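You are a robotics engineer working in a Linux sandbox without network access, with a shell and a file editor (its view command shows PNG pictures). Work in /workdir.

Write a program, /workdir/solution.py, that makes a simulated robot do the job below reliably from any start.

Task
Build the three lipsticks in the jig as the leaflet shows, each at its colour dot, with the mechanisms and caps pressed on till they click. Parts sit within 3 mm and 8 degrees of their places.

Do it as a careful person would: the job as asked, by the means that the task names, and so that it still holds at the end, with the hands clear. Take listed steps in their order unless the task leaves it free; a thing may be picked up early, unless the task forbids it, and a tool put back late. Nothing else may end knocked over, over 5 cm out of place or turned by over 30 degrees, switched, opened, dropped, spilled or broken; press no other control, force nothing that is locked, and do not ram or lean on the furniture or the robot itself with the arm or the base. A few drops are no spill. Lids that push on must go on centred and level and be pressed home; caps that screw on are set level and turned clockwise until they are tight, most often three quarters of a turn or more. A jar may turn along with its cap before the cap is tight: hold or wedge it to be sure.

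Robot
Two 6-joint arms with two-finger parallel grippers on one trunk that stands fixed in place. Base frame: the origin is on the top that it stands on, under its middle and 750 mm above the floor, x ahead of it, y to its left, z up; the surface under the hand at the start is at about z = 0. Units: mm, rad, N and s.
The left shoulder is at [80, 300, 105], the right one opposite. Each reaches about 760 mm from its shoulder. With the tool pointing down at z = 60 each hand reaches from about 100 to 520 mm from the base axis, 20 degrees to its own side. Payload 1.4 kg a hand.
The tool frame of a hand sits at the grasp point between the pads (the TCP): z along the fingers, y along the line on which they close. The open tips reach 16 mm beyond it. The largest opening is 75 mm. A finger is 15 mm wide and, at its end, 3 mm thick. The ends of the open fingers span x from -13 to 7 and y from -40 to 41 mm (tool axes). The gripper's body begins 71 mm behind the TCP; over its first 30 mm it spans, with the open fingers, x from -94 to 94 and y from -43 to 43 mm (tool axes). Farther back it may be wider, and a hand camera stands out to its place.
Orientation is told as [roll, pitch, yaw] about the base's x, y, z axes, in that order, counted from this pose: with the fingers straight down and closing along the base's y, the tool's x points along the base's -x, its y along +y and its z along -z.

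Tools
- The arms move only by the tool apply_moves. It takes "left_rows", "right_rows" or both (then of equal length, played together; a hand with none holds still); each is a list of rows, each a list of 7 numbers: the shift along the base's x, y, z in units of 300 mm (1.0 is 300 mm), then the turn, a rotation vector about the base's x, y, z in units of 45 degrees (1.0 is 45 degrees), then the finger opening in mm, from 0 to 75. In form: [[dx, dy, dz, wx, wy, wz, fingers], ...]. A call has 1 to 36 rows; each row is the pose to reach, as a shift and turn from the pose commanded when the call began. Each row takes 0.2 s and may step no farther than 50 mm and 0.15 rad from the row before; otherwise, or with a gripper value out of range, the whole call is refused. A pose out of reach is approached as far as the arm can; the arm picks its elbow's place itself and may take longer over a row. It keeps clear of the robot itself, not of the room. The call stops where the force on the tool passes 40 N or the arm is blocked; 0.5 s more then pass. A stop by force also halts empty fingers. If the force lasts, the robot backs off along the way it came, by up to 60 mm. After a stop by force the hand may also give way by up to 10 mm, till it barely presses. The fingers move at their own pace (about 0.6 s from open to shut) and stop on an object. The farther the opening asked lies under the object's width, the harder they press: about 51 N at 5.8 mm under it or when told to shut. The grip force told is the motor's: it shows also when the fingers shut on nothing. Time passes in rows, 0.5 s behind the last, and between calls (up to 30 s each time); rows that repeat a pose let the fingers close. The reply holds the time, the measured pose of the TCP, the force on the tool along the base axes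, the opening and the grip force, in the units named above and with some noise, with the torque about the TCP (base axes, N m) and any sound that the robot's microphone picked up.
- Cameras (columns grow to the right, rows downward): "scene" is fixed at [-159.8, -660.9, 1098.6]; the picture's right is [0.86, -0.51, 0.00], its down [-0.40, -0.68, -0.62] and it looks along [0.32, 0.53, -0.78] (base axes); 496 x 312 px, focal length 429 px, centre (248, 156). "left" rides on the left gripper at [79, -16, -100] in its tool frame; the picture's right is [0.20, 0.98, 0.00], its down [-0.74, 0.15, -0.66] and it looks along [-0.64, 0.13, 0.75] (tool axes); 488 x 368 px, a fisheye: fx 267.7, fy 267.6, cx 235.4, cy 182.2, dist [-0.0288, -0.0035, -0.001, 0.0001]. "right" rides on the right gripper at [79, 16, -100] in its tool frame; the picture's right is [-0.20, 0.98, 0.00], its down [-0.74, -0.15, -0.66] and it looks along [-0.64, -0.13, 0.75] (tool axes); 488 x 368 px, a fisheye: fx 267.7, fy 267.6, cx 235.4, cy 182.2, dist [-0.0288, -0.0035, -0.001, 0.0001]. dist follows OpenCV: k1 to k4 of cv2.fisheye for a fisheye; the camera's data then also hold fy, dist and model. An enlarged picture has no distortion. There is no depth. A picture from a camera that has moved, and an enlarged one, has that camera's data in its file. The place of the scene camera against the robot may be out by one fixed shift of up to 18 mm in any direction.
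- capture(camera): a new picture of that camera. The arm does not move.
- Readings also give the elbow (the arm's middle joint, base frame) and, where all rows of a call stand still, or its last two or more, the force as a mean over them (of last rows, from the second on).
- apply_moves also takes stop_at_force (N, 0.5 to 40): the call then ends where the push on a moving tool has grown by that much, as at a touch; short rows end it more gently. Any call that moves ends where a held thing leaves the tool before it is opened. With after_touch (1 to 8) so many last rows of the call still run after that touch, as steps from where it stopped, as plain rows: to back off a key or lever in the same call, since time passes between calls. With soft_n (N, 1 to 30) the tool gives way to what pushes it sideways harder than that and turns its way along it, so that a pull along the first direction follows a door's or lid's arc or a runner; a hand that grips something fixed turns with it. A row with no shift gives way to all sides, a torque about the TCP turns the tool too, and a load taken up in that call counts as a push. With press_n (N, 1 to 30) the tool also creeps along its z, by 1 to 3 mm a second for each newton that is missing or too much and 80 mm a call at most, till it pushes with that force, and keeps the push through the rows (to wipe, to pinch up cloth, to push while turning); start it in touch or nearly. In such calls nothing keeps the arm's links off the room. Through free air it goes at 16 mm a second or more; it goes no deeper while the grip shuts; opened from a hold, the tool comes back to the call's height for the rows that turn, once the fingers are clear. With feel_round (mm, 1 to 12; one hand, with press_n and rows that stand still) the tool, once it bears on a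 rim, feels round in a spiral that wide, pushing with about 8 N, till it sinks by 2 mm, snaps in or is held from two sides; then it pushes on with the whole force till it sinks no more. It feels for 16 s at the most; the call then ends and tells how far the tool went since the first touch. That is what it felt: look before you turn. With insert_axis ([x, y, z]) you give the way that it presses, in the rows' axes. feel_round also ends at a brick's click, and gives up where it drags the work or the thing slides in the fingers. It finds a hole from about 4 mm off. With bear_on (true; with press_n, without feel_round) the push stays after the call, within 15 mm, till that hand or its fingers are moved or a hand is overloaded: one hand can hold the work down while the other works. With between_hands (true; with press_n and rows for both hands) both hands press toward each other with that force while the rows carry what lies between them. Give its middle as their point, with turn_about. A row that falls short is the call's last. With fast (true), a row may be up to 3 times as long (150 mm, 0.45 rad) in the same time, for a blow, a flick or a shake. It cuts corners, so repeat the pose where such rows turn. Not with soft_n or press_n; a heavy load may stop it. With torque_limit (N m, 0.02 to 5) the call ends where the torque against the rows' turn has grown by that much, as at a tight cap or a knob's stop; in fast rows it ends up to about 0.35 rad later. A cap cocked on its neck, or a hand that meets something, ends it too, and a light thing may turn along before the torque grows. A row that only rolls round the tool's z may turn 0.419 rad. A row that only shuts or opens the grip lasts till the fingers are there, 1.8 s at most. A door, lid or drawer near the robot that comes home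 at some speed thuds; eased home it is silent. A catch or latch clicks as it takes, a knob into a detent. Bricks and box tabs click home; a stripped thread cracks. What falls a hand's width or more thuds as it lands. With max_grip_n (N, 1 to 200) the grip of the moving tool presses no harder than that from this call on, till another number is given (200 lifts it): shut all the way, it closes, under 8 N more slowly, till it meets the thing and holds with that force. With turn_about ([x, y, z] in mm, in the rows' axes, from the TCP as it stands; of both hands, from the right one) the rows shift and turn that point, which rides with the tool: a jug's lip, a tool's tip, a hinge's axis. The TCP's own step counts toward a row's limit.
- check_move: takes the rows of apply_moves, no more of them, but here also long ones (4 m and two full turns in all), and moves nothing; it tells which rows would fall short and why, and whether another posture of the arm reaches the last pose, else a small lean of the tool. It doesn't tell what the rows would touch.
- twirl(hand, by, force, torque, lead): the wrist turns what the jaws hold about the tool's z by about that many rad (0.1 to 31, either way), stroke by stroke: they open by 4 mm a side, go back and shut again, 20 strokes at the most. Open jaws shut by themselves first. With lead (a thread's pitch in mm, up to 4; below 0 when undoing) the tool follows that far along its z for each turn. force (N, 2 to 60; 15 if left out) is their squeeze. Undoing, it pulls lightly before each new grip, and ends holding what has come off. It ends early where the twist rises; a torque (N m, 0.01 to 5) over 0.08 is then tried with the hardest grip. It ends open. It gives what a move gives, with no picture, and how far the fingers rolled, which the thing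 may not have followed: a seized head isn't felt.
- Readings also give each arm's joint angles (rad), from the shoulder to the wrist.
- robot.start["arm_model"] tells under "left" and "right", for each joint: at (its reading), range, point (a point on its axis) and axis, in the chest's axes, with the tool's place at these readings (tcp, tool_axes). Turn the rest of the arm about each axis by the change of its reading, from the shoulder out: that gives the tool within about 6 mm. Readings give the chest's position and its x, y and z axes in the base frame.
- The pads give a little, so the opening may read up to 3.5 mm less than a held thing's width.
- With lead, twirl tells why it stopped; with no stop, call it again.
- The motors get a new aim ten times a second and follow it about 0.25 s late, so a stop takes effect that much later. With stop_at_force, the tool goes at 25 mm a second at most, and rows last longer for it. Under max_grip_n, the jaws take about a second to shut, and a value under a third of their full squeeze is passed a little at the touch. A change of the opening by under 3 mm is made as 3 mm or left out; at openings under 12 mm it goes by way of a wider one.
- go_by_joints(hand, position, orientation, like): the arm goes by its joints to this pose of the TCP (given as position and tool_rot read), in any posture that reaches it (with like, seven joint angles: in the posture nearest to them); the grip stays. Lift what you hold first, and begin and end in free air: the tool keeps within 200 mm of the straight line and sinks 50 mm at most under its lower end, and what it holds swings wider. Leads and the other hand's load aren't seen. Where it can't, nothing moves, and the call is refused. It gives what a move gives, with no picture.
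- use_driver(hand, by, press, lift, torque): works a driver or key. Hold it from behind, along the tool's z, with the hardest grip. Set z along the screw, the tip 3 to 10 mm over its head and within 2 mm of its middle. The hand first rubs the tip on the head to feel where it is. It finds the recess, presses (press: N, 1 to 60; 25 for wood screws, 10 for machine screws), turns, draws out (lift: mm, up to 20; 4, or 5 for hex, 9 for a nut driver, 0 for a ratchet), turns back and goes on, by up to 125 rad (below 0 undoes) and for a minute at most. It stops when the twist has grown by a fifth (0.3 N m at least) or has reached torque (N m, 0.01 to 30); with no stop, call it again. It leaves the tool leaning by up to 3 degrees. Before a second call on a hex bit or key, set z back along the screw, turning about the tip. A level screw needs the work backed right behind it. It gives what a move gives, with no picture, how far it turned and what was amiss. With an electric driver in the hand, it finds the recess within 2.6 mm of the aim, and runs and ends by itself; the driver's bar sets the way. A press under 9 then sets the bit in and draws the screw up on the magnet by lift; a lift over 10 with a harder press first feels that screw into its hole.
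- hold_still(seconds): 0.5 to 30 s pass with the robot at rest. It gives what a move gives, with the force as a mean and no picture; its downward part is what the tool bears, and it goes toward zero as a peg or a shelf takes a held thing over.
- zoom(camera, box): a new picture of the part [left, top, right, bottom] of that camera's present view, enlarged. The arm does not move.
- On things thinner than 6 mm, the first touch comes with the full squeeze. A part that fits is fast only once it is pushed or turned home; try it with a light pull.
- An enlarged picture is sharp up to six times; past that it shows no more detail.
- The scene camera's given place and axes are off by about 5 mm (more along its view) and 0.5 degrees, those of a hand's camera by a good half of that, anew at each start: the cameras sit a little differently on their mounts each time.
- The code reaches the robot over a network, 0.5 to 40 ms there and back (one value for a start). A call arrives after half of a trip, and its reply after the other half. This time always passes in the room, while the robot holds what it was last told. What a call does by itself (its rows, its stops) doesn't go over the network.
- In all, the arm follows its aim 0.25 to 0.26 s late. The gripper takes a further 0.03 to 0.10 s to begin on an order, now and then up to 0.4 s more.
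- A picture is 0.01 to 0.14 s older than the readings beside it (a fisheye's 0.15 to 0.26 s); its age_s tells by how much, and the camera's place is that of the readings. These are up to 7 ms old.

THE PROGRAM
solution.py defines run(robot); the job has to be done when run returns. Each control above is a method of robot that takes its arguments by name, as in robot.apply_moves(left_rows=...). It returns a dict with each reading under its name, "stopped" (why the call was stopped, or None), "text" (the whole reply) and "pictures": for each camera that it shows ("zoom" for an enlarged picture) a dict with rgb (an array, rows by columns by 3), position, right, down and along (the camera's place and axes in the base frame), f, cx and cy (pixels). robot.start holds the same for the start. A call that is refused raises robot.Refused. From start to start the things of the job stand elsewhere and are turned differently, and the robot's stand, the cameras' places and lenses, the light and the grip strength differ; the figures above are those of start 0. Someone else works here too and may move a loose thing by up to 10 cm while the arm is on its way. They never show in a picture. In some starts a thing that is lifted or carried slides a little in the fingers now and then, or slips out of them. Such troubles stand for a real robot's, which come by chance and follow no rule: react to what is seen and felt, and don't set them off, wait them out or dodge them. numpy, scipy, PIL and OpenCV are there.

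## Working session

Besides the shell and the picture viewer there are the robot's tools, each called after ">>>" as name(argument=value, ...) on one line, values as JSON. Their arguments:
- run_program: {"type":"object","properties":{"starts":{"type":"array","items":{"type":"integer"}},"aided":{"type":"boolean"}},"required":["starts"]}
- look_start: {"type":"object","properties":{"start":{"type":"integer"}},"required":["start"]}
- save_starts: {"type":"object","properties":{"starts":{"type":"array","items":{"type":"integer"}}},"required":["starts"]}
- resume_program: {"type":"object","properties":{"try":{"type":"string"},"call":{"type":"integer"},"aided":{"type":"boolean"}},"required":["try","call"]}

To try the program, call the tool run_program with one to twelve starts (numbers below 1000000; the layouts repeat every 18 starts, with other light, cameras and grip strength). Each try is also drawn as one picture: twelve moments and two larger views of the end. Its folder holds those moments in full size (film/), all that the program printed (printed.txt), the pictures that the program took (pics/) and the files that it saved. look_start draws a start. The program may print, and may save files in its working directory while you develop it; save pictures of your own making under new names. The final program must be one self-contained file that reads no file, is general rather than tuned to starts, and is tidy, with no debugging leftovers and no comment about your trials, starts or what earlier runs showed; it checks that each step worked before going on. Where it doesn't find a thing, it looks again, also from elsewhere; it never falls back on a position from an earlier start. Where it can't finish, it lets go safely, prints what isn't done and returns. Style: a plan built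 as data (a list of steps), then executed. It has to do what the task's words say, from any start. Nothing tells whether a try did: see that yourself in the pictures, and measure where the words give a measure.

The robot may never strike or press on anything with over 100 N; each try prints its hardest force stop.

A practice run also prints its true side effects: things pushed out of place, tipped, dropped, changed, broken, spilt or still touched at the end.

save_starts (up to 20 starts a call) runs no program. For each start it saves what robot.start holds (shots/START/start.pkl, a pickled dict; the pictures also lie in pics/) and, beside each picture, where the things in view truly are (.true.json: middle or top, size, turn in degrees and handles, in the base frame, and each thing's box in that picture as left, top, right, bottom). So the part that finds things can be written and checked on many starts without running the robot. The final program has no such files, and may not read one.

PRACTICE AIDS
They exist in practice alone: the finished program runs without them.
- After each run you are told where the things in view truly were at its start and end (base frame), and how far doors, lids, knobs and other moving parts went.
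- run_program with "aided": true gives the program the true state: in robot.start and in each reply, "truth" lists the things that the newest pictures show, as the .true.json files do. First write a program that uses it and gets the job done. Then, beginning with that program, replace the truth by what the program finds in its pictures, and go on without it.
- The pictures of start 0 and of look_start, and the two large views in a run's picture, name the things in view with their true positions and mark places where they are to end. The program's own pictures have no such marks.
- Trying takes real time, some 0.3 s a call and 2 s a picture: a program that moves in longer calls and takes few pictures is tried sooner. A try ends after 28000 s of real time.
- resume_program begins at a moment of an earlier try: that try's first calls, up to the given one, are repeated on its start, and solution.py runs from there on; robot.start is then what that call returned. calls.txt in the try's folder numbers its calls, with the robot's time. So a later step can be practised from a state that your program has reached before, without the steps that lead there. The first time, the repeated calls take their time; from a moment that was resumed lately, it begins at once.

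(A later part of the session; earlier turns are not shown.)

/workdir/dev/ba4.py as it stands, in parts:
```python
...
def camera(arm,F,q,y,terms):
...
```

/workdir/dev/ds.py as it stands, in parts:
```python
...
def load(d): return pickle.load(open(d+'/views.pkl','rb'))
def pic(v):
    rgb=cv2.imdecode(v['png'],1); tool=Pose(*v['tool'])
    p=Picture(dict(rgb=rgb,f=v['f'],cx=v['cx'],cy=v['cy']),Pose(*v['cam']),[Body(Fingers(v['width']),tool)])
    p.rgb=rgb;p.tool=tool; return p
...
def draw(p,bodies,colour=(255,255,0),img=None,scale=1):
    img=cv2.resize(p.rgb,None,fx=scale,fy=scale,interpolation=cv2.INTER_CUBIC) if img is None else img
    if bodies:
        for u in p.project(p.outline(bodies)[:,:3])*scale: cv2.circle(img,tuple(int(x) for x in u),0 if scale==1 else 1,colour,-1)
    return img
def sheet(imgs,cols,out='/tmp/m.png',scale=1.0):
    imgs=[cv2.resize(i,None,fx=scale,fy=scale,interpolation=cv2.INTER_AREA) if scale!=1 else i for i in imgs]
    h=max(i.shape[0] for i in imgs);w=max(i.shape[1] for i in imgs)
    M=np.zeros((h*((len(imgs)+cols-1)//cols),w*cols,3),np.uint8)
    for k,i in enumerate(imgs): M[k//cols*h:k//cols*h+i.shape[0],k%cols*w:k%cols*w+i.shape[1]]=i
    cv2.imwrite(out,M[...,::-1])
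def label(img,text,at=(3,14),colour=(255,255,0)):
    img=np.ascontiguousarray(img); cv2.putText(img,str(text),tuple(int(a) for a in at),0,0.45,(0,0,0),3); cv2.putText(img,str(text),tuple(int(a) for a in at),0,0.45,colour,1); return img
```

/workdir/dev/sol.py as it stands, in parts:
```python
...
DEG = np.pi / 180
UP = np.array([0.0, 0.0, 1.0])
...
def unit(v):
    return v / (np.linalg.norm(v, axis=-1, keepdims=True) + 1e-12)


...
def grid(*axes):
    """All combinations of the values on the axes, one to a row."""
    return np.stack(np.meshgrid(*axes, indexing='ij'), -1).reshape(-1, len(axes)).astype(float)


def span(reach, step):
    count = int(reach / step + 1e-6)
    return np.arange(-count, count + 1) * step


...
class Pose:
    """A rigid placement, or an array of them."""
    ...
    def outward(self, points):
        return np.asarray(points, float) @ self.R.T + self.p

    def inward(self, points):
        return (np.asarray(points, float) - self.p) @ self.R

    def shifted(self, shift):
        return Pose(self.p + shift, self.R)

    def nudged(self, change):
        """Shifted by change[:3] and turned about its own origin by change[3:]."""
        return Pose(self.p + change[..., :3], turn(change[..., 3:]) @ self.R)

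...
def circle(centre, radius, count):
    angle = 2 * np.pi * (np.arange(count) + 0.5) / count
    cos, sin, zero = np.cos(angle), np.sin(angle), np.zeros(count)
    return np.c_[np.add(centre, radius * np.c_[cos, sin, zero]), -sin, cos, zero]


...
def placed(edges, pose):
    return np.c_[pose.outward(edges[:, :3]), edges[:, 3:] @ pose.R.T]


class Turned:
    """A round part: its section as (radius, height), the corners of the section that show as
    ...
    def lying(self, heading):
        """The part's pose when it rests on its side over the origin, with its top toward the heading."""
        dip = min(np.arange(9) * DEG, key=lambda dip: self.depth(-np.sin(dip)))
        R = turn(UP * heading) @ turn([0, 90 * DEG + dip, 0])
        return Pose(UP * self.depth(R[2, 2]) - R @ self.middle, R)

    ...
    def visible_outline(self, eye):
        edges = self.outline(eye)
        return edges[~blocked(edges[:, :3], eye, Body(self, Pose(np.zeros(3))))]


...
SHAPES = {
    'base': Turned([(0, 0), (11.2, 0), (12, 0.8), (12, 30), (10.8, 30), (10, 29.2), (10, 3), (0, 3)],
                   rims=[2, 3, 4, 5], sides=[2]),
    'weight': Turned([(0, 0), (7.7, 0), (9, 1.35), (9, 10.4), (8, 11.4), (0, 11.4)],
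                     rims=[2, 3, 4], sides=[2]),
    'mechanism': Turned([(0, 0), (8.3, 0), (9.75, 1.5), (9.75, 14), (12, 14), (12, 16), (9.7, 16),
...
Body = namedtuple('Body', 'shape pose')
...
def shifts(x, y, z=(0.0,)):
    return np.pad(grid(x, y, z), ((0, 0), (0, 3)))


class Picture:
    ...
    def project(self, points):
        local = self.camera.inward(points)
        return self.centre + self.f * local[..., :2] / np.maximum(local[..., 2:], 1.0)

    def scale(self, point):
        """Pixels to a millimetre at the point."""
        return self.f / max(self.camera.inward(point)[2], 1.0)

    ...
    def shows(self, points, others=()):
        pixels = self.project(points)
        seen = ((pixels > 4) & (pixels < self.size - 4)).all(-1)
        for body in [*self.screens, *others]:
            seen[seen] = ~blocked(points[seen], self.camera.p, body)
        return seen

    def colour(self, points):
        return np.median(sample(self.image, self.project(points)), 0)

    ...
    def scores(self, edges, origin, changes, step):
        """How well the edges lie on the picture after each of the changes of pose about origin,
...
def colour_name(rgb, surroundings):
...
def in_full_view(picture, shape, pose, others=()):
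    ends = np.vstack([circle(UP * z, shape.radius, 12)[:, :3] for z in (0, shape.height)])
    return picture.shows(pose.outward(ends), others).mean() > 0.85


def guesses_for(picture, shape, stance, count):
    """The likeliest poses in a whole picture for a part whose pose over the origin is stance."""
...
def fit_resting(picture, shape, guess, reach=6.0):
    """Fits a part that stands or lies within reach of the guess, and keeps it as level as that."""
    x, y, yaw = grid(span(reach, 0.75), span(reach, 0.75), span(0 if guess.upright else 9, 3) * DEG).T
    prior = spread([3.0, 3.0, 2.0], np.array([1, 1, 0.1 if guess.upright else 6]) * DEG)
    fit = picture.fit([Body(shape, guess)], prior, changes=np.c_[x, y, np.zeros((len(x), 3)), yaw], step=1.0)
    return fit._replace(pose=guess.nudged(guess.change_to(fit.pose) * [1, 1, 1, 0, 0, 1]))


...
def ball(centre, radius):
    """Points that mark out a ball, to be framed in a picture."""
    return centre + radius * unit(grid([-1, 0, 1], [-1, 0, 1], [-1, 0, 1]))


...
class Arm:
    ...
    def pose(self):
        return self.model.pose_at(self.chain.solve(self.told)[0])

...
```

>>> run_program(starts=[105,108], aided=true)

```text
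start 105: the program ran to its end; ended at 1013 s after 477 calls; force stops 0; side effects: none; picture: runs/034_start105/film.png
truly, at the start (base frame, mm): red lipstick base middle [205.0, 180.0, 19.0], turned -78.0 degrees; steel weight middle [204.0, -277.0, 10.0], turned -85.0 degrees; pink dummy bullet middle [340.0, -75.0, 20.0], turned -171.0 degrees; gold collar middle [264.0, 192.0, 9.0], turned -78.0 degrees; black lipstick base middle [217.0, 125.0, 19.0], turned -78.0 degrees; steel weight middle [209.0, -332.0, 10.0], turned -85.0 degrees; red dummy bullet middle [405.0, -259.0, 20.0], turned -169.0 degrees; gold collar middle [264.0, -272.0, 9.0], turned -85.0 degrees; teal lipstick base middle [194.0, 235.0, 19.0], turned -78.0 degrees; steel weight middle [213.0, -388.0, 10.0], turned -85.0 degrees; purple dummy bullet middle [479.0, -425.0, 20.0], turned -111.0 degrees; gold collar middle [273.0, -383.0, 9.0], turned -85.0 degrees; silver mechanism middle [324.0, -267.0, 31.0], turned -85.0 degrees; red lipstick cap middle [334.0, 150.0, 24.0], turned -78.0 degrees; silver mechanism middle [328.0, -322.0, 31.0], turned -85.0 degrees; black lipstick cap middle [311.0, 260.0, 24.0], turned -78.0 degrees
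truly, at the end (base frame, mm): red lipstick base middle [227.0, 157.0, 16.0], turned -138.0 degrees; steel weight middle [204.0, -277.0, 10.0], turned -85.0 degrees; pink dummy bullet middle [360.0, -74.0, 6.0], turned 157.0 degrees; gold collar middle [264.0, 192.0, 9.0], turned -78.0 degrees; black lipstick base middle [217.0, 125.0, 19.0], turned -78.0 degrees; steel weight middle [181.0, -79.0, 6.0], turned 27.0 degrees; red dummy bullet middle [454.0, -245.0, 6.0], turned 163.0 degrees; gold collar middle [266.0, -271.0, 9.0], turned -85.0 degrees; teal lipstick base middle [162.0, 16.0, 12.0], turned 172.0 degrees; steel weight middle [214.0, -390.0, 10.0], turned -86.0 degrees; purple dummy bullet middle [123.0, -87.0, 6.0], turned 14.0 degrees; gold collar middle [196.0, -189.0, 5.0], turned -85.0 degrees; silver mechanism middle [424.0, -214.0, 11.0], turned -122.0 degrees; red lipstick cap middle [299.0, 143.0, 16.0], turned 48.0 degrees; silver mechanism middle [68.0, -49.0, 11.0], turned -138.0 degrees; black lipstick cap middle [183.0, -33.0, 12.0], turned 155.0 degrees
[1 pick base] setback: the left arm stays 6 mm short of its goal
[10 pick bullet] setback: the red bullet is nowhere to be seen

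start 108: the program ran to its end; ended at 917 s after 453 calls; force stops 0; side effects: none; picture: runs/034_start108/film.png
truly, at the start (base frame, mm): red lipstick base middle [263.0, 261.0, 19.0], turned -83.0 degrees; steel weight middle [297.0, -213.0, 10.0], turned -98.0 degrees; gold collar middle [322.0, 269.0, 9.0], turned -83.0 degrees; black lipstick base middle [270.0, 206.0, 19.0], turned -83.0 degrees; steel weight middle [290.0, -269.0, 10.0], turned -98.0 degrees; red dummy bullet middle [342.0, 87.0, 20.0], turned -16.0 degrees; gold collar middle [357.0, -221.0, 9.0], turned -98.0 degrees; teal lipstick base middle [256.0, 317.0, 19.0], turned -83.0 degrees; steel weight middle [282.0, -324.0, 10.0], turned -98.0 degrees; purple dummy bullet middle [104.0, -56.0, 20.0], turned 85.0 degrees; gold collar middle [342.0, -332.0, 9.0], turned -98.0 degrees; silver mechanism middle [416.0, -229.0, 31.0], turned -98.0 degrees; red lipstick cap middle [389.0, 220.0, 24.0], turned -83.0 degrees; silver mechanism middle [409.0, -285.0, 31.0], turned -98.0 degrees; black lipstick cap middle [375.0, 332.0, 24.0], turned -83.0 degrees; silver mechanism middle [401.0, -340.0, 31.0], turned -98.0 degrees
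truly, at the end (base frame, mm): 
[12 pick collar] setback: the collar is not under the fingers
[17 pick cap] setback: the right arm stays 7 mm short of its goal
```

```bash
cd /workdir; for s in 105 108; do echo == $s; grep -n "DROP\|^    {\|^PARTS\|SETBACK" runs/034_start$s/log.txt | cut -c1-330; done
```

```text
== 105
26:DROP red base [206. 180.  39.] []
29:    {'name': 'red lipstick base', 'centre': [226.0, 157.0, 16.0], 'size': [24.0, 24.0, 30.0], 'yaw': -138.0, 'tilt': 90, 'foot_top_z': [0.0, 32.0]}
30:PARTS teal base [195. 235.  17.] [0. 0. 1.] 0.75; black base [218. 125.  16.] [0. 0. 1.] 0.56;
39:  SETBACK the left arm stays 6 mm short of its goal call 158
54:DROP teal base [167.  50.  74.] []
58:    {'name': 'teal lipstick base', 'centre': [162.0, 16.0, 12.0], 'size': [24.0, 24.0, 30.0], 'yaw': 172.0, 'tilt': 90, 'foot_top_z': [-3.0, 27.0]}
59:PARTS black base [219. 126.  17.] [0. 0. 1.] 0.48;
74:DROP weight [ 215. -388.   55.] []
77:    {'name': 'steel weight', 'centre': [204.0, -277.0, 10.0], 'size': [18.0, 18.0, 11.0], 'yaw': -85.0, 'tilt': 0, 'foot_top_z': [4.0, 15.0]}
78:    {'name': 'steel weight', 'centre': [209.0, -332.0, 10.0], 'size': [18.0, 18.0, 11.0], 'yaw': -85.0, 'tilt': 0, 'foot_top_z': [4.0, 15.0]}
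79:    {'name': 'steel weight', 'centre': [214.0, -390.0, 10.0], 'size': [18.0, 18.0, 11.0], 'yaw': -86.0, 'tilt': 0, 'foot_top_z': [4.0, 15.0]}
80:PARTS weight [ 207. -275.    8.] [0. 0. 1.] 0.88; weight [ 211. -331.    7.] [0. 0. 1.] 0.88; weight [ 215. -389.    7.] [0. 0. 1.] 0.66;
92:DROP weight [194. -98.  41.] []
95:    {'name': 'steel weight', 'centre': [204.0, -277.0, 10.0], 'size': [18.0, 18.0, 11.0], 'yaw': -85.0, 'tilt': 0, 'foot_top_z': [4.0, 15.0]}
96:    {'name': 'steel weight', 'centre': [177.0, -78.0, 6.0], 'size': [18.0, 18.0, 11.0], 'yaw': 27.0, 'tilt': 180, 'foot_top_z': [0.0, 11.0]}
97:    {'name': 'steel weight', 'centre': [214.0, -390.0, 10.0], 'size': [18.0, 18.0, 11.0], 'yaw': -86.0, 'tilt': 0, 'foot_top_z': [4.0, 15.0]}
98:PARTS weight [ 206. -276.    9.] [0. 0. 1.] 0.91; weight [182. -75.   4.] [0. 0. 1.] 0.67;
114:DROP mechanism [ 324. -265.   70.] []
118:    {'name': 'silver mechanism', 'centre': [424.0, -214.0, 11.0], 'size': [24.0, 24.0, 54.0], 'yaw': -122.0, 'tilt': 95, 'foot_top_z': [-7.0, 29.0]}
119:    {'name': 'silver mechanism', 'centre': [328.0, -322.0, 31.0], 'size': [24.0, 24.0, 54.0], 'yaw': -85.0, 'tilt': 0, 'foot_top_z': [4.0, 58.0]}
120:PARTS mechanism [ 330. -322.   32.] [0. 0. 1.] 0.86; mechanism [ 334. -378.   32.] [0. 0. 1.] 0.76;
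134:DROP mechanism [165. -69.  66.] []
136:    {'name': 'silver mechanism', 'centre': [424.0, -214.0, 11.0], 'size': [24.0, 24.0, 54.0], 'yaw': -122.0, 'tilt': 95, 'foot_top_z': [-7.0, 29.0]}
137:    {'name': 'silver mechanism', 'centre': [68.0, -49.0, 11.0], 'size': [24.0, 24.0, 54.0], 'yaw': -138.0, 'tilt': 95, 'foot_top_z': [-5.0, 27.0]}
138:PARTS mechanism [ 333. -378.   30.] [0. 0. 1.] 0.82;
154:DROP pink bullet [343. -74.  41.] []
158:    {'name': 'pink dummy bullet', 'centre': [360.0, -74.0, 6.0], 'size': [12.0, 12.0, 39.0], 'yaw': 157.0, 'tilt': 91, 'foot_top_z': [-2.0, 14.0]}
159:PARTS purple bullet [ 483. -425.   17.] [0. 0. 1.] 0.78; pink bullet [364. -71.   4.] [ 0.38  0.92 -0.02] 0.75; pink bullet [358. -86.  21.] [0. 0. 1.] 0.55;
160:  SETBACK the red bullet is nowhere to be seen call 294
176:DROP purple bullet [ 136. -128.   34.] []
177:    {'name': 'purple dummy bullet', 'centre': [123.0, -87.0, 6.0], 'size': [12.0, 12.0, 39.0], 'yaw': 14.0, 'tilt': 91, 'foot_top_z': [-1.0, 13.0]}
178:PARTS purple bullet [127. -85.   5.] [-0.24  0.97 -0.02] 0.64;
192:DROP collar [ 267. -270.   64.] []
196:    {'name': 'gold collar', 'centre': [264.0, 192.0, 9.0], 'size': [24.0, 24.0, 9.0], 'yaw': -78.0, 'tilt': 0, 'foot_top_z': [4.0, 13.0]}
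197:    {'name': 'gold collar', 'centre': [266.0, -271.0, 9.0], 'size': [24.0, 24.0, 9.0], 'yaw': -85.0, 'tilt': 0, 'foot_top_z': [4.0, 13.0]}
198:    {'name': 'gold collar', 'centre': [273.0, -383.0, 9.0], 'size': [24.0, 24.0, 9.0], 'yaw': -85.0, 'tilt': 0, 'foot_top_z': [4.0, 13.0]}
199:PARTS collar [ 274. -382.    9.] [0. 0. 1.] 0.80; collar [ 268. -271.    8.] [0. 0. 1.] 0.76; collar [268. 193.   6.] [0. 0. 1.] 0.71;
211:DROP collar [ 192. -189.   47.] []
214:    {'name': 'gold collar', 'centre': [264.0, 192.0, 9.0], 'size': [24.0, 24.0, 9.0], 'yaw': -78.0, 'tilt': 0, 'foot_top_z': [4.0, 13.0]}
215:    {'name': 'gold collar', 'centre': [266.0, -271.0, 9.0], 'size': [24.0, 24.0, 9.0], 'yaw': -85.0, 'tilt': 0, 'foot_top_z': [4.0, 13.0]}
216:    {'name': 'gold collar', 'centre': [196.0, -189.0, 5.0], 'size': [24.0, 24.0, 9.0], 'yaw': -85.0, 'tilt': 0, 'foot_top_z': [0.0, 9.0]}
217:PARTS collar [268. 193.   6.] [0. 0. 1.] 0.71; collar [ 194. -187.    9.] [0. 0. 1.] 0.61; collar [ 265. -272.    7.] [0. 0. 1.] 0.53;
232:DROP red cap [336. 151.  71.] []
236:    {'name': 'red lipstick cap', 'centre': [299.0, 143.0, 16.0], 'size': [24.0, 24.0, 40.0], 'yaw': 48.0, 'tilt': 90, 'foot_top_z': [3.0, 30.0]}
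237:PARTS teal cap [324. 205.  24.] [0. 0. 1.] 0.77; black cap [312. 261.  22.] [0. 0. 1.] 0.64; red cap [300. 143.  13.] [ 0.74 -0.68  0.  ] 0.55;
250:DROP black cap [195.  -9.  84.] []
254:    {'name': 'black lipstick cap', 'centre': [183.0, -33.0, 12.0], 'size': [24.0, 24.0, 40.0], 'yaw': 155.0, 'tilt': 90, 'foot_top_z': [-4.0, 29.0]}
255:PARTS teal cap [324. 206.  23.] [0. 0. 1.] 0.77; black cap [184. -33.  11.] [0.43 0.9  0.  ] 0.57; red cap [300. 143.  13.] [ 0.74 -0.68  0.  ] 0.55;
270:DROP teal cap [138.  80.  34.] []
273:PARTS teal cap [137.  81.  22.] [0. 0. 1.] 0.64; black cap [184. -33.  11.] [0.43 0.9  0.  ] 0.57; red cap [300. 143.  13.] [ 0.74 -0.68  0.  ] 0.55;
== 108
26:DROP red base [266. 261.  34.] []
29:    {'name': 'red lipstick base', 'centre': [289.0, 269.0, 19.0], 'size': [24.0, 24.0, 30.0], 'yaw': -87.0, 'tilt': 0, 'foot_top_z': [4.0, 34.0]}
30:PARTS teal base [258. 317.  18.] [0. 0. 1.] 0.75; black base [273. 206.  17.] [0. 0. 1.] 0.66; red base [292. 270.  18.] [0. 0. 1.] 0.58;
43:DROP black base [194. 127.  53.] []
47:    {'name': 'black lipstick base', 'centre': [183.0, 136.0, 15.0], 'size': [24.0, 24.0, 30.0], 'yaw': -114.0, 'tilt': 0, 'foot_top_z': [0.0, 30.0]}
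48:PARTS teal base [258. 317.  18.] [0. 0. 1.] 0.75; red base [293. 269.  18.] [0. 0. 1.] 0.71; black base [188. 137.  14.] [0. 0. 1.] 0.55;
64:DROP teal base [135. 126. 100.] ['heard: thud']
66:    {'name': 'teal lipstick base', 'centre': [134.0, 128.0, 116.0], 'size': [24.0, 24.0, 30.0], 'yaw': -163.0, 'tilt': 0, 'foot_top_z': [101.0, 131.0]}
67:PARTS red base [293. 269.  18.] [0. 0. 1.] 0.71; black base [189. 136.  14.] [0. 0. 1.] 0.56;
80:DROP weight [ 283. -327.   72.] []
84:    {'name': 'steel weight', 'centre': [297.0, -213.0, 10.0], 'size': [18.0, 18.0, 11.0], 'yaw': -98.0, 'tilt': 0, 'foot_top_z': [4.0, 15.0]}
85:    {'name': 'steel weight', 'centre': [290.0, -269.0, 10.0], 'size': [18.0, 18.0, 11.0], 'yaw': -98.0, 'tilt': 0, 'foot_top_z': [4.0, 15.0]}
86:    {'name': 'steel weight', 'centre': [282.0, -324.0, 10.0], 'size': [18.0, 18.0, 11.0], 'yaw': -98.0, 'tilt': 0, 'foot_top_z': [4.0, 15.0]}
87:PARTS weight [ 288. -273.    8.] [0. 0. 1.] 0.83; weight [ 296. -217.    7.] [0. 0. 1.] 0.62; weight [ 281. -328.    7.] [0. 0. 1.] 0.58;
100:DROP weight [167. -83.  67.] []
103:    {'name': 'steel weight', 'centre': [297.0, -213.0, 10.0], 'size': [18.0, 18.0, 11.0], 'yaw': -98.0, 'tilt': 0, 'foot_top_z': [4.0, 15.0]}
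104:    {'name': 'steel weight', 'centre': [290.0, -269.0, 10.0], 'size': [18.0, 18.0, 11.0], 'yaw': -98.0, 'tilt': 0, 'foot_top_z': [4.0, 15.0]}
105:    {'name': 'steel weight', 'centre': [282.0, -324.0, 10.0], 'size': [18.0, 18.0, 11.0], 'yaw': -98.0, 'tilt': 0, 'foot_top_z': [4.0, 15.0]}
106:PARTS weight [ 296. -216.    8.] [0. 0. 1.] 0.79; weight [ 282. -327.    9.] [0. 0. 1.] 0.78; weight [160. -69.   4.] [0. 0. 1.] 0.60;
120:DROP mechanism [ 400. -341.   52.] []
124:    {'name': 'silver mechanism', 'centre': [416.0, -229.0, 31.0], 'size': [24.0, 24.0, 54.0], 'yaw': -98.0, 'tilt': 0, 'foot_top_z': [4.0, 58.0]}
125:    {'name': 'silver mechanism', 'centre': [409.0, -285.0, 31.0], 'size': [24.0, 24.0, 54.0], 'yaw': -98.0, 'tilt': 0, 'foot_top_z': [4.0, 58.0]}
126:    {'name': 'silver mechanism', 'centre': [401.0, -340.0, 31.0], 'size': [24.0, 24.0, 54.0], 'yaw': -98.0, 'tilt': 0, 'foot_top_z': [4.0, 58.0]}
127:PARTS mechanism [ 408. -288.   32.] [0. 0. 1.] 0.71; mechanism [ 415. -231.   33.] [0. 0. 1.] 0.62;
140:DROP mechanism [ 193. -144.   46.] []
143:    {'name': 'silver mechanism', 'centre': [416.0, -229.0, 31.0], 'size': [24.0, 24.0, 54.0], 'yaw': -98.0, 'tilt': 0, 'foot_top_z': [4.0, 58.0]}
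144:    {'name': 'silver mechanism', 'centre': [409.0, -285.0, 31.0], 'size': [24.0, 24.0, 54.0], 'yaw': -98.0, 'tilt': 0, 'foot_top_z': [4.0, 58.0]}
145:    {'name': 'silver mechanism', 'centre': [401.0, -340.0, 31.0], 'size': [24.0, 24.0, 54.0], 'yaw': -98.0, 'tilt': 0, 'foot_top_z': [4.0, 58.0]}
146:PARTS mechanism [ 415. -230.   31.] [0. 0. 1.] 0.70;
159:DROP pink bullet [174.  23.  45.] []
162:PARTS purple bullet [109. -58.  16.] [0. 0. 1.] 0.74; red bullet [347.  86.  19.] [0. 0. 1.] 0.73; pink bullet [165.  56.   5.] [-0.29  0.96 -0.02] 0.45;
178:DROP red bullet [165. -24.  80.] []
181:    {'name': 'red dummy bullet', 'centre': [342.0, 87.0, 20.0], 'size': [12.0, 12.0, 39.0], 'yaw': -16.0, 'tilt': 0, 'foot_top_z': [0.0, 39.0]}
182:PARTS purple bullet [108. -58.  16.] [0. 0. 1.] 0.74; red bullet [182. -80.   9.] [ 0.31 -0.95 -0.02] 0.51;
195:DROP purple bullet [ 195. -114.   44.] []
198:    {'name': 'purple dummy bullet', 'centre': [104.0, -56.0, 20.0], 'size': [12.0, 12.0, 39.0], 'yaw': 85.0, 'tilt': 0, 'foot_top_z': [0.0, 39.0]}
199:PARTS purple bullet [222. -88.   8.] [ 0.7   0.71 -0.02] 0.59;
209:  SETBACK the collar is not under the fingers call 322
225:DROP collar [ 195. -145.   68.] []
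228:    {'name': 'gold collar', 'centre': [322.0, 269.0, 9.0], 'size': [24.0, 24.0, 9.0], 'yaw': -83.0, 'tilt': 0, 'foot_top_z': [4.0, 13.0]}
229:    {'name': 'gold collar', 'centre': [357.0, -221.0, 9.0], 'size': [24.0, 24.0, 9.0], 'yaw': -98.0, 'tilt': 0, 'foot_top_z': [4.0, 13.0]}
230:    {'name': 'gold collar', 'centre': [342.0, -332.0, 9.0], 'size': [24.0, 24.0, 9.0], 'yaw': -98.0, 'tilt': 0, 'foot_top_z': [4.0, 13.0]}
231:PARTS collar [ 205. -154.    8.] [0. 0. 1.] 0.71; collar [325. 269.   7.] [0. 0. 1.] 0.68;
244:DROP red cap [390. 221.  31.] []
246:    {'name': 'red lipstick cap', 'centre': [389.0, 220.0, 24.0], 'size': [24.0, 24.0, 40.0], 'yaw': -83.0, 'tilt': 0, 'foot_top_z': [4.0, 44.0]}
247:PARTS teal cap [383. 275.  24.] [0. 0. 1.] 0.77; black cap [377. 330.  24.] [0. 0. 1.] 0.72; red cap [358. 226.  16.] [ 0.99 -0.16  0.  ] 0.58; teal cap [135.  73.  14.] [0. 0. 1.] 0.52;
263:DROP black cap [165. -23.  68.] []
267:    {'name': 'black lipstick cap', 'centre': [375.0, 332.0, 24.0], 'size': [24.0, 24.0, 40.0], 'yaw': -83.0, 'tilt': 0, 'foot_top_z': [4.0, 44.0]}
268:PARTS teal cap [385. 276.  23.] [0. 0. 1.] 0.77; black cap [136. -44.  12.] [0.78 0.62 0.  ] 0.58; red cap [358. 226.  16.] [ 0.99 -0.16  0.  ] 0.58; teal cap [134.  72.  13.] [0. 0. 1.] 0.52;
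277:  SETBACK the right arm stays 7 mm short of its goal call 410
```

```bash
cd /workdir/dev && export OMP_NUM_THREADS=1 OPENBLAS_NUM_THREADS=1 && cat > lying0.py <<'E'
from ds import *
def sets(run):
    D=load(run); out=[]
    for i,v in enumerate(D['views']):
        if 'dropped' in v['tag'] or 'final' in v['tag']: out.append((i,v))
    return D,out
if __name__=='__main__':
    crops=[]
    for run in sorted(glob.glob('/workdir/runs/034_*')):
        D,vs=sets(run)
        seen=set()
        for i,v in vs:
            p=pic(v)
            for t in v['truth'] or []:
                if t.get('tilt',0)>20 and t.get('tilt',0)<160:
                    c=np.array(t['centre']); u=p.project(c)
                    key=(t['name'],tuple(t['centre']))
                    if p.shows(c[None])[0] and (key,0) not in seen and np.linalg.norm(c-p.camera.p)<330:
                        seen.add((key,0) if key in seen else key)
                        im=cv2.getRectSubPix(p.rgb,(110,110),tuple(map(float,u)))
                        crops.append(label(cv2.resize(im,None,fx=1.6,fy=1.6,interpolation=cv2.INTER_CUBIC),f"{run[-3:]} v{i} {t['name'].split()[-1]}"))
    print(len(crops)); sheet(crops,7)
E
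python lying0.py
```

```text
19
```

View /tmp/m.png

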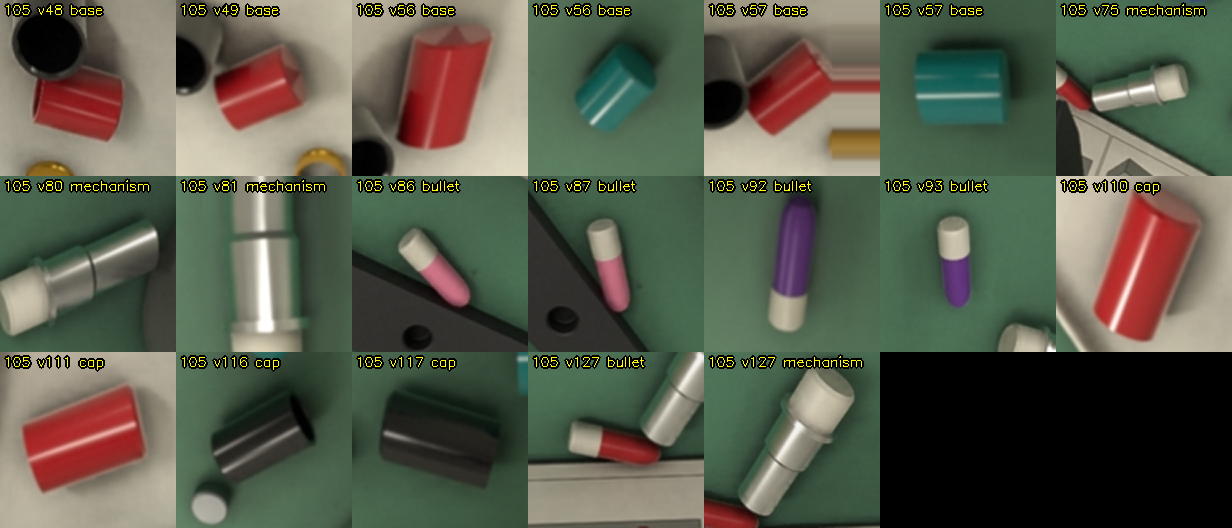

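```bash
cd /workdir/dev && export OMP_NUM_THREADS=1 OPENBLAS_NUM_THREADS=1 && cat > lying1.py <<'E'
from lying0 import *
import time
crops=[];F=[]
for run in sorted(glob.glob('/workdir/runs/034_*')):
    D,vs=sets(run)
    for i,v in vs:
        p=pic(v)
        kinds=[v['tag'].split()[-1]] if 'dropped' in v['tag'] else ['base','cap','mechanism','bullet']
        for kind in kinds:
            if kind in('weight','collar'): continue
            shape=SHAPES[kind]
            gs=[g for h in np.arange(36)*10*DEG for g in guesses_for(p,shape,shape.lying(h).shifted(UP*2),3)]
            gs=sorted(gs,key=lambda g:-g[0])[:24]
            fits=[(fit_resting(p,shape,g),s,r) for r,(s,g) in enumerate(gs) if in_full_view(p,shape,g)]
            fits.sort(key=lambda f:-f[0].support)
            kept=[]
            for f,s,r in fits:
                m=f.pose.outward(shape.middle)
                if f.support>0.36 and all(np.linalg.norm(m-k[0])>12 or k[1]@f.pose.axis<0 for k in kept):
                    kept.append((m,f.pose.axis)); F.append((run,i,kind,f.pose.p,f.pose.R,f.support,s,r))
pickle.dump(F,open('/tmp/lying.pkl','wb')); print(len(F))
E
time python lying1.py
```

```text
Still running in the background as job /tmp/bash_jobs.1000/23147c4da69d (pid 6813).
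```

```bash
cat /tmp/bash_jobs.1000/23147c4da69d/stdout /tmp/bash_jobs.1000/23147c4da69d/stderr; ps aux | grep lying1 | head -3
```

```text
931

real	19m46.377s
user	21m21.470s
sys	0m43.124s
agent     7036  0.0  0.0   4320  2696 ?        S    00:32   0:00 grep lying1
```

```bash
cd /workdir/dev && export OMP_NUM_THREADS=1 OPENBLAS_NUM_THREADS=1 && cat > lying2.py <<'E'
from ds import *
F=pickle.load(open('/tmp/lying.pkl','rb'));Ds={r:load(r) for r in {f[0] for f in F}}
kinds=sys.argv[1].split(',');crops=[];P={}
for run,i,kind,pp,R,sup,s,r in F:
    if kind not in kinds or sup<float(sys.argv[2]): continue
    if (run,i) not in P: P[run,i]=pic(Ds[run]['views'][i])
    p=P[run,i];shape=SHAPES[kind];pose=Pose(pp,R);m=pose.outward(shape.middle)
    if np.linalg.norm(m-p.camera.p)>340: continue
    if any(g[:3]==(run,i,kind) and g[5]>sup and np.linalg.norm(Pose(g[3],g[4]).outward(shape.middle)-m)<14 for g in F): continue
    rings=lambda rs,zs:p.colour(pose.outward(np.vstack([circle(UP*z,r,16)[:,:3] for r,z in grid(rs,zs)])))
    eye=pose.inward(p.camera.p);z=0 if eye[2]<shape.height/2 else shape.height
    cos=abs(unit(eye-UP*z)[2])*(not 0<eye[2]<shape.height)
    around=p.colour(circle(m*[1,1,0],shape.reach+9,24)[:,:3])
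    side=rings([shape.radius*0.6],np.array([0.35,0.5,0.65])*shape.height);core=rings([2,4,6],[z])
    name=colour_name(side,around)
    if kind in('base','cap') and name not in('red','pink','black','teal'): continue
    im=draw(p,[Body(shape,pose)]);u=p.project(m);w=int(p.scale(m)*70)
    im=cv2.resize(cv2.getRectSubPix(im,(w,w),tuple(map(float,u))),(140,140),interpolation=cv2.INTER_CUBIC)
    label(im,f'{len(crops)} {kind[:3]} {sup:.2f} r{r}');crops.append(label(im,f'{name[:3]} c{cos:.2f} {core.sum()/side.sum():.2f}',(3,134)))
print(len(crops));sheet(crops[:81],9)
E
python lying2.py base,cap 0.44
```

```text
50
```

View /tmp/m.png

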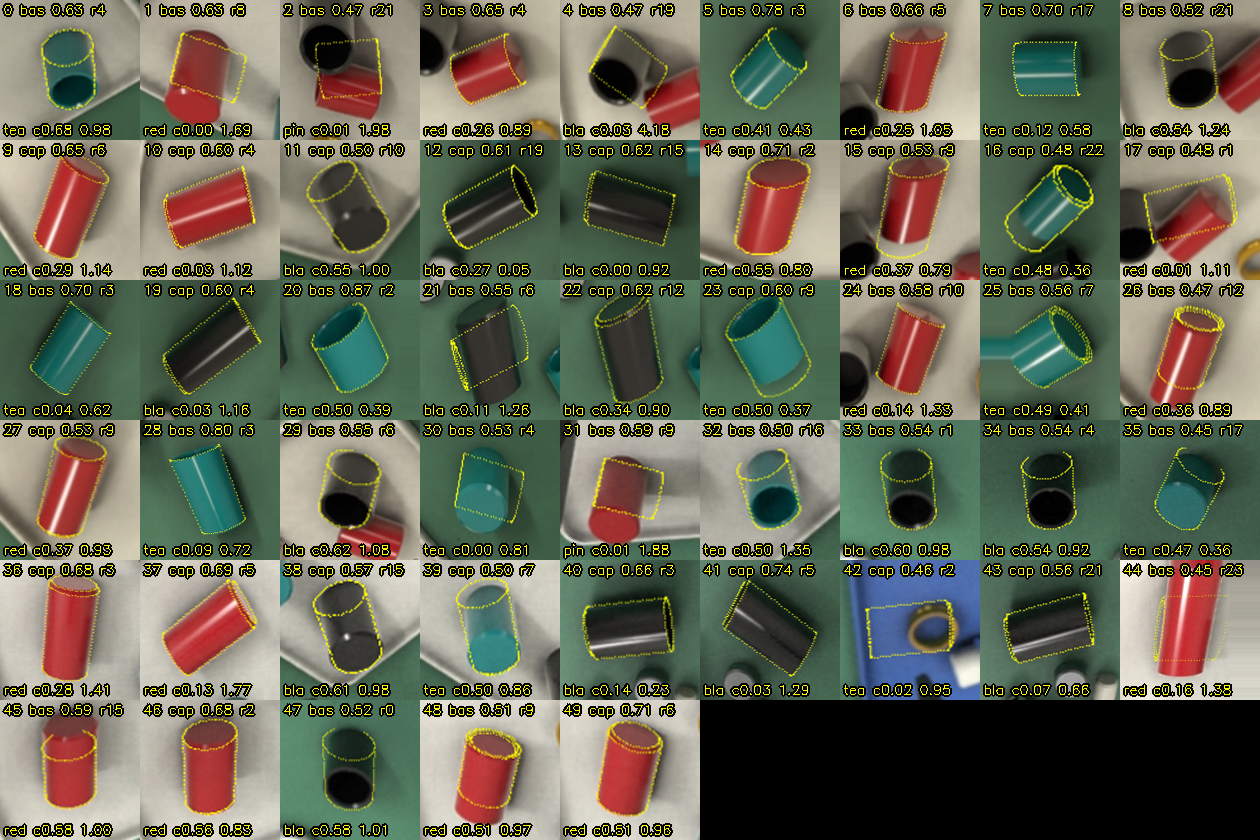

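```bash
cd /workdir/dev && export OMP_NUM_THREADS=1 OPENBLAS_NUM_THREADS=1 && python lying2.py mechanism,bullet 0.42
```

```text
79
```

View /tmp/m.png

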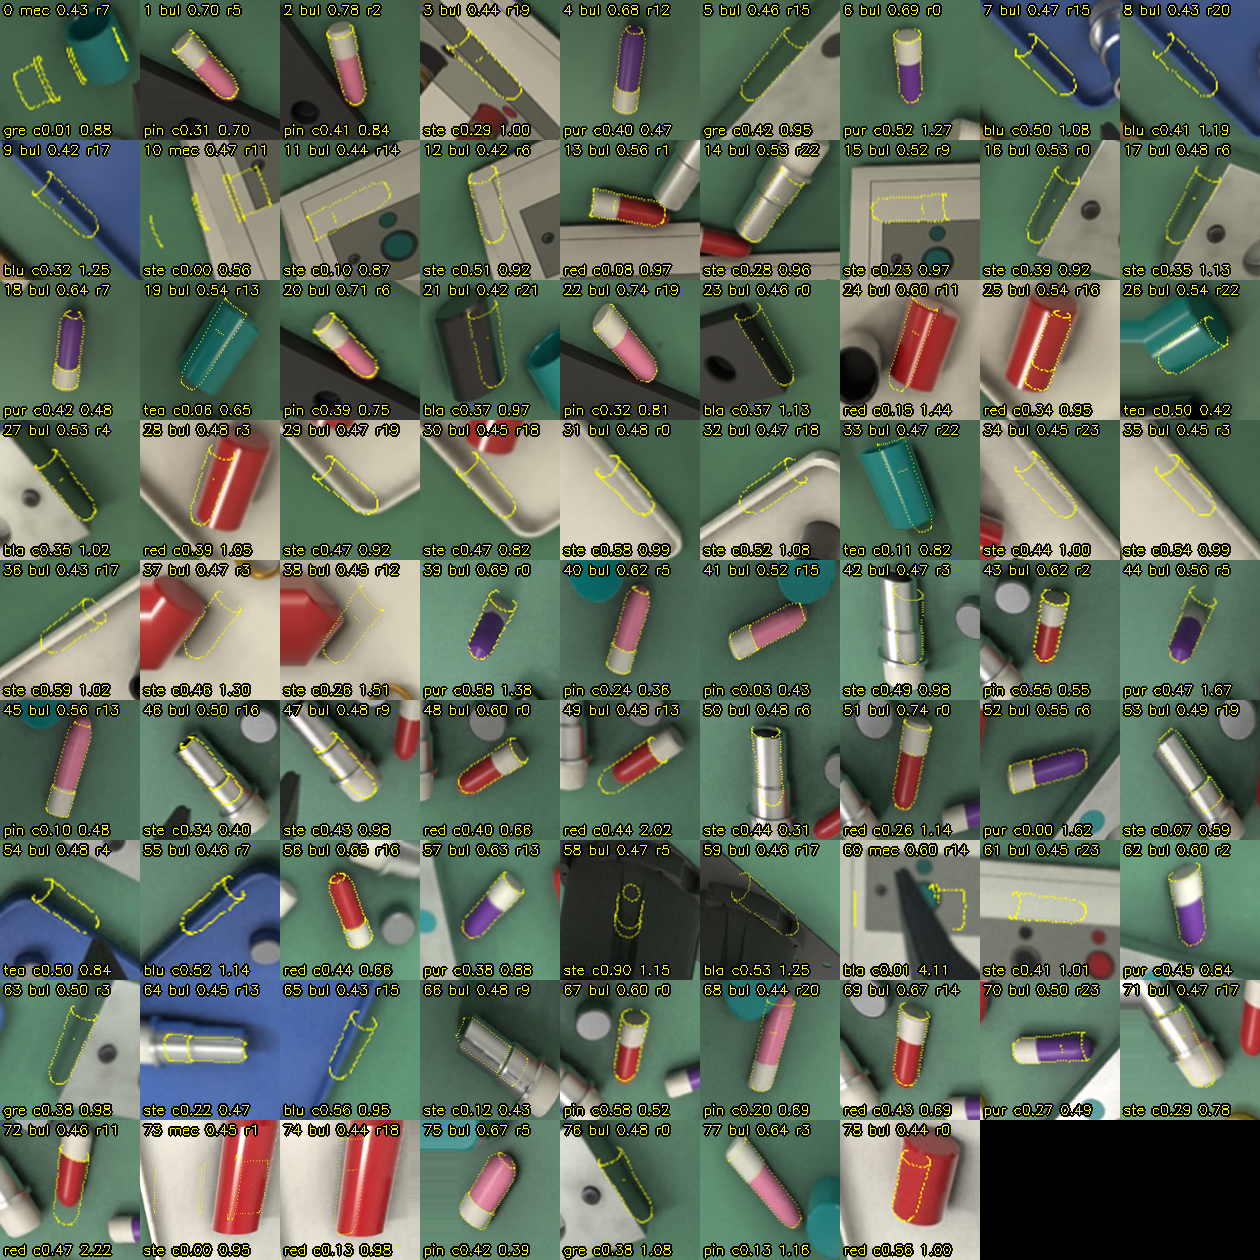

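```bash
cd /workdir/dev && export OMP_NUM_THREADS=1 OPENBLAS_NUM_THREADS=1 && cat > lying3.py <<'E'
from lying0 import *
M=SHAPES['mechanism']
variants={'now':M,'sides':Turned(M.section,M.rims,[2,6,8]),'few':Turned(M.section,[2,4,5,7,9],[2])}
crops=[]
places={'105':[(424,-214),(68,-49)],'108':[]}
F=pickle.load(open('/tmp/lying.pkl','rb'))
for run in sorted(glob.glob('/workdir/runs/034_*')):
    D,vs=sets(run)
    # mechanism places in 108 from bullet-like fits on steel
    for i,v in vs:
        p=pic(v)
        pl=places[run[-3:]] if run[-3:]=='105' else [(160,-107),(365,-352)]
        for c in pl:
            c=np.r_[c,11.]
            if not p.shows(ball(c,25)).all() or np.linalg.norm(c-p.camera.p)>320: continue
            if int(v['tag'].split()[0].replace('final','99'))<7: continue
            if len(crops)>=48: break
            for n,shape in variants.items():
                best=[]
                for h in np.arange(36)*10*DEG:
                    pose=shape.lying(h).shifted([c[0],c[1],1]); e=placed(shape.visible_outline(pose.inward(p.camera.p)),pose)
                    ch=shifts(span(24,2),span(24,2)); s=p.scores(e,pose.p,ch,2.0); best.append((s.max(),pose.nudged(ch[s.argmax()])))
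                best.sort(key=lambda b:-b[0])
                f,s=max(((fit_resting(p,shape,b[1]),b[0]) for b in best[:4]),key=lambda f:f[0].support)
                m=f.pose.outward(shape.middle);im=draw(p,[Body(shape,f.pose)]);u=p.project(m);w=int(p.scale(m)*75)
                im=cv2.resize(cv2.getRectSubPix(im,(w,w),tuple(map(float,u))),(140,140),interpolation=cv2.INTER_CUBIC)
                crops.append(label(im,f'v{i} {f.support:.2f} {s:.2f}'))
print(len(crops));sheet(crops,9)
E
time python lying3.py
```

```text
39
real	0m12.195s
user	0m12.090s
sys	0m0.125s
```

View /tmp/m.png

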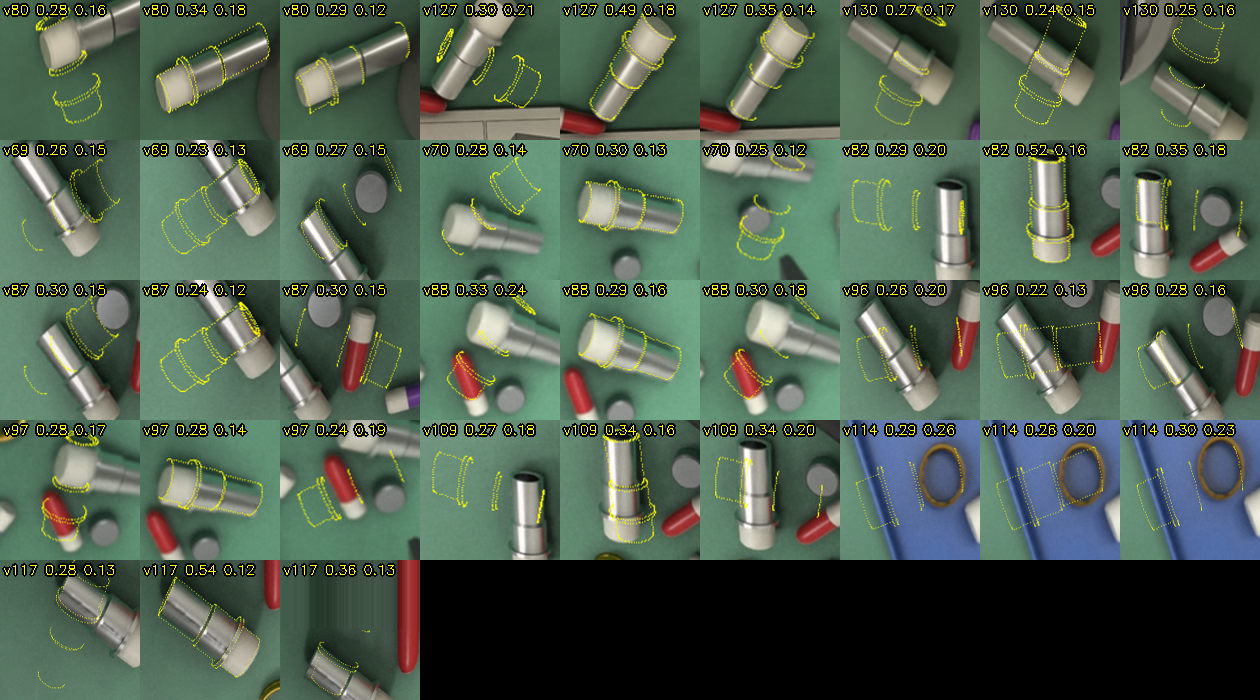

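```bash
cd /workdir/dev && export OMP_NUM_THREADS=1 OPENBLAS_NUM_THREADS=1 && python - <<'E'
s=open('lying3.py').read()
s=s.replace("variants={'now':M,'sides':Turned(M.section,M.rims,[2,6,8]),'few':Turned(M.section,[2,4,5,7,9],[2])}",
"""def g(a,b,rims): return Turned([(0,0),(9.75,0),(9.75,14),(a,14),(a,31),(b,31),(b,54),(0,54)],rims,[1,3,5])
variants={'a':g(7.3,6.3,[1,6]),'b':g(8.0,6.8,[1,6]),'c':g(7.6,6.5,[1,4,6])}""")
s=s.replace("pose=shape.lying(h)","pose=M.lying(h)")
open('lying4.py','w').write(s)
E
time python lying4.py
```

```text
39
real	0m9.393s
user	0m9.383s
sys	0m0.120s
```

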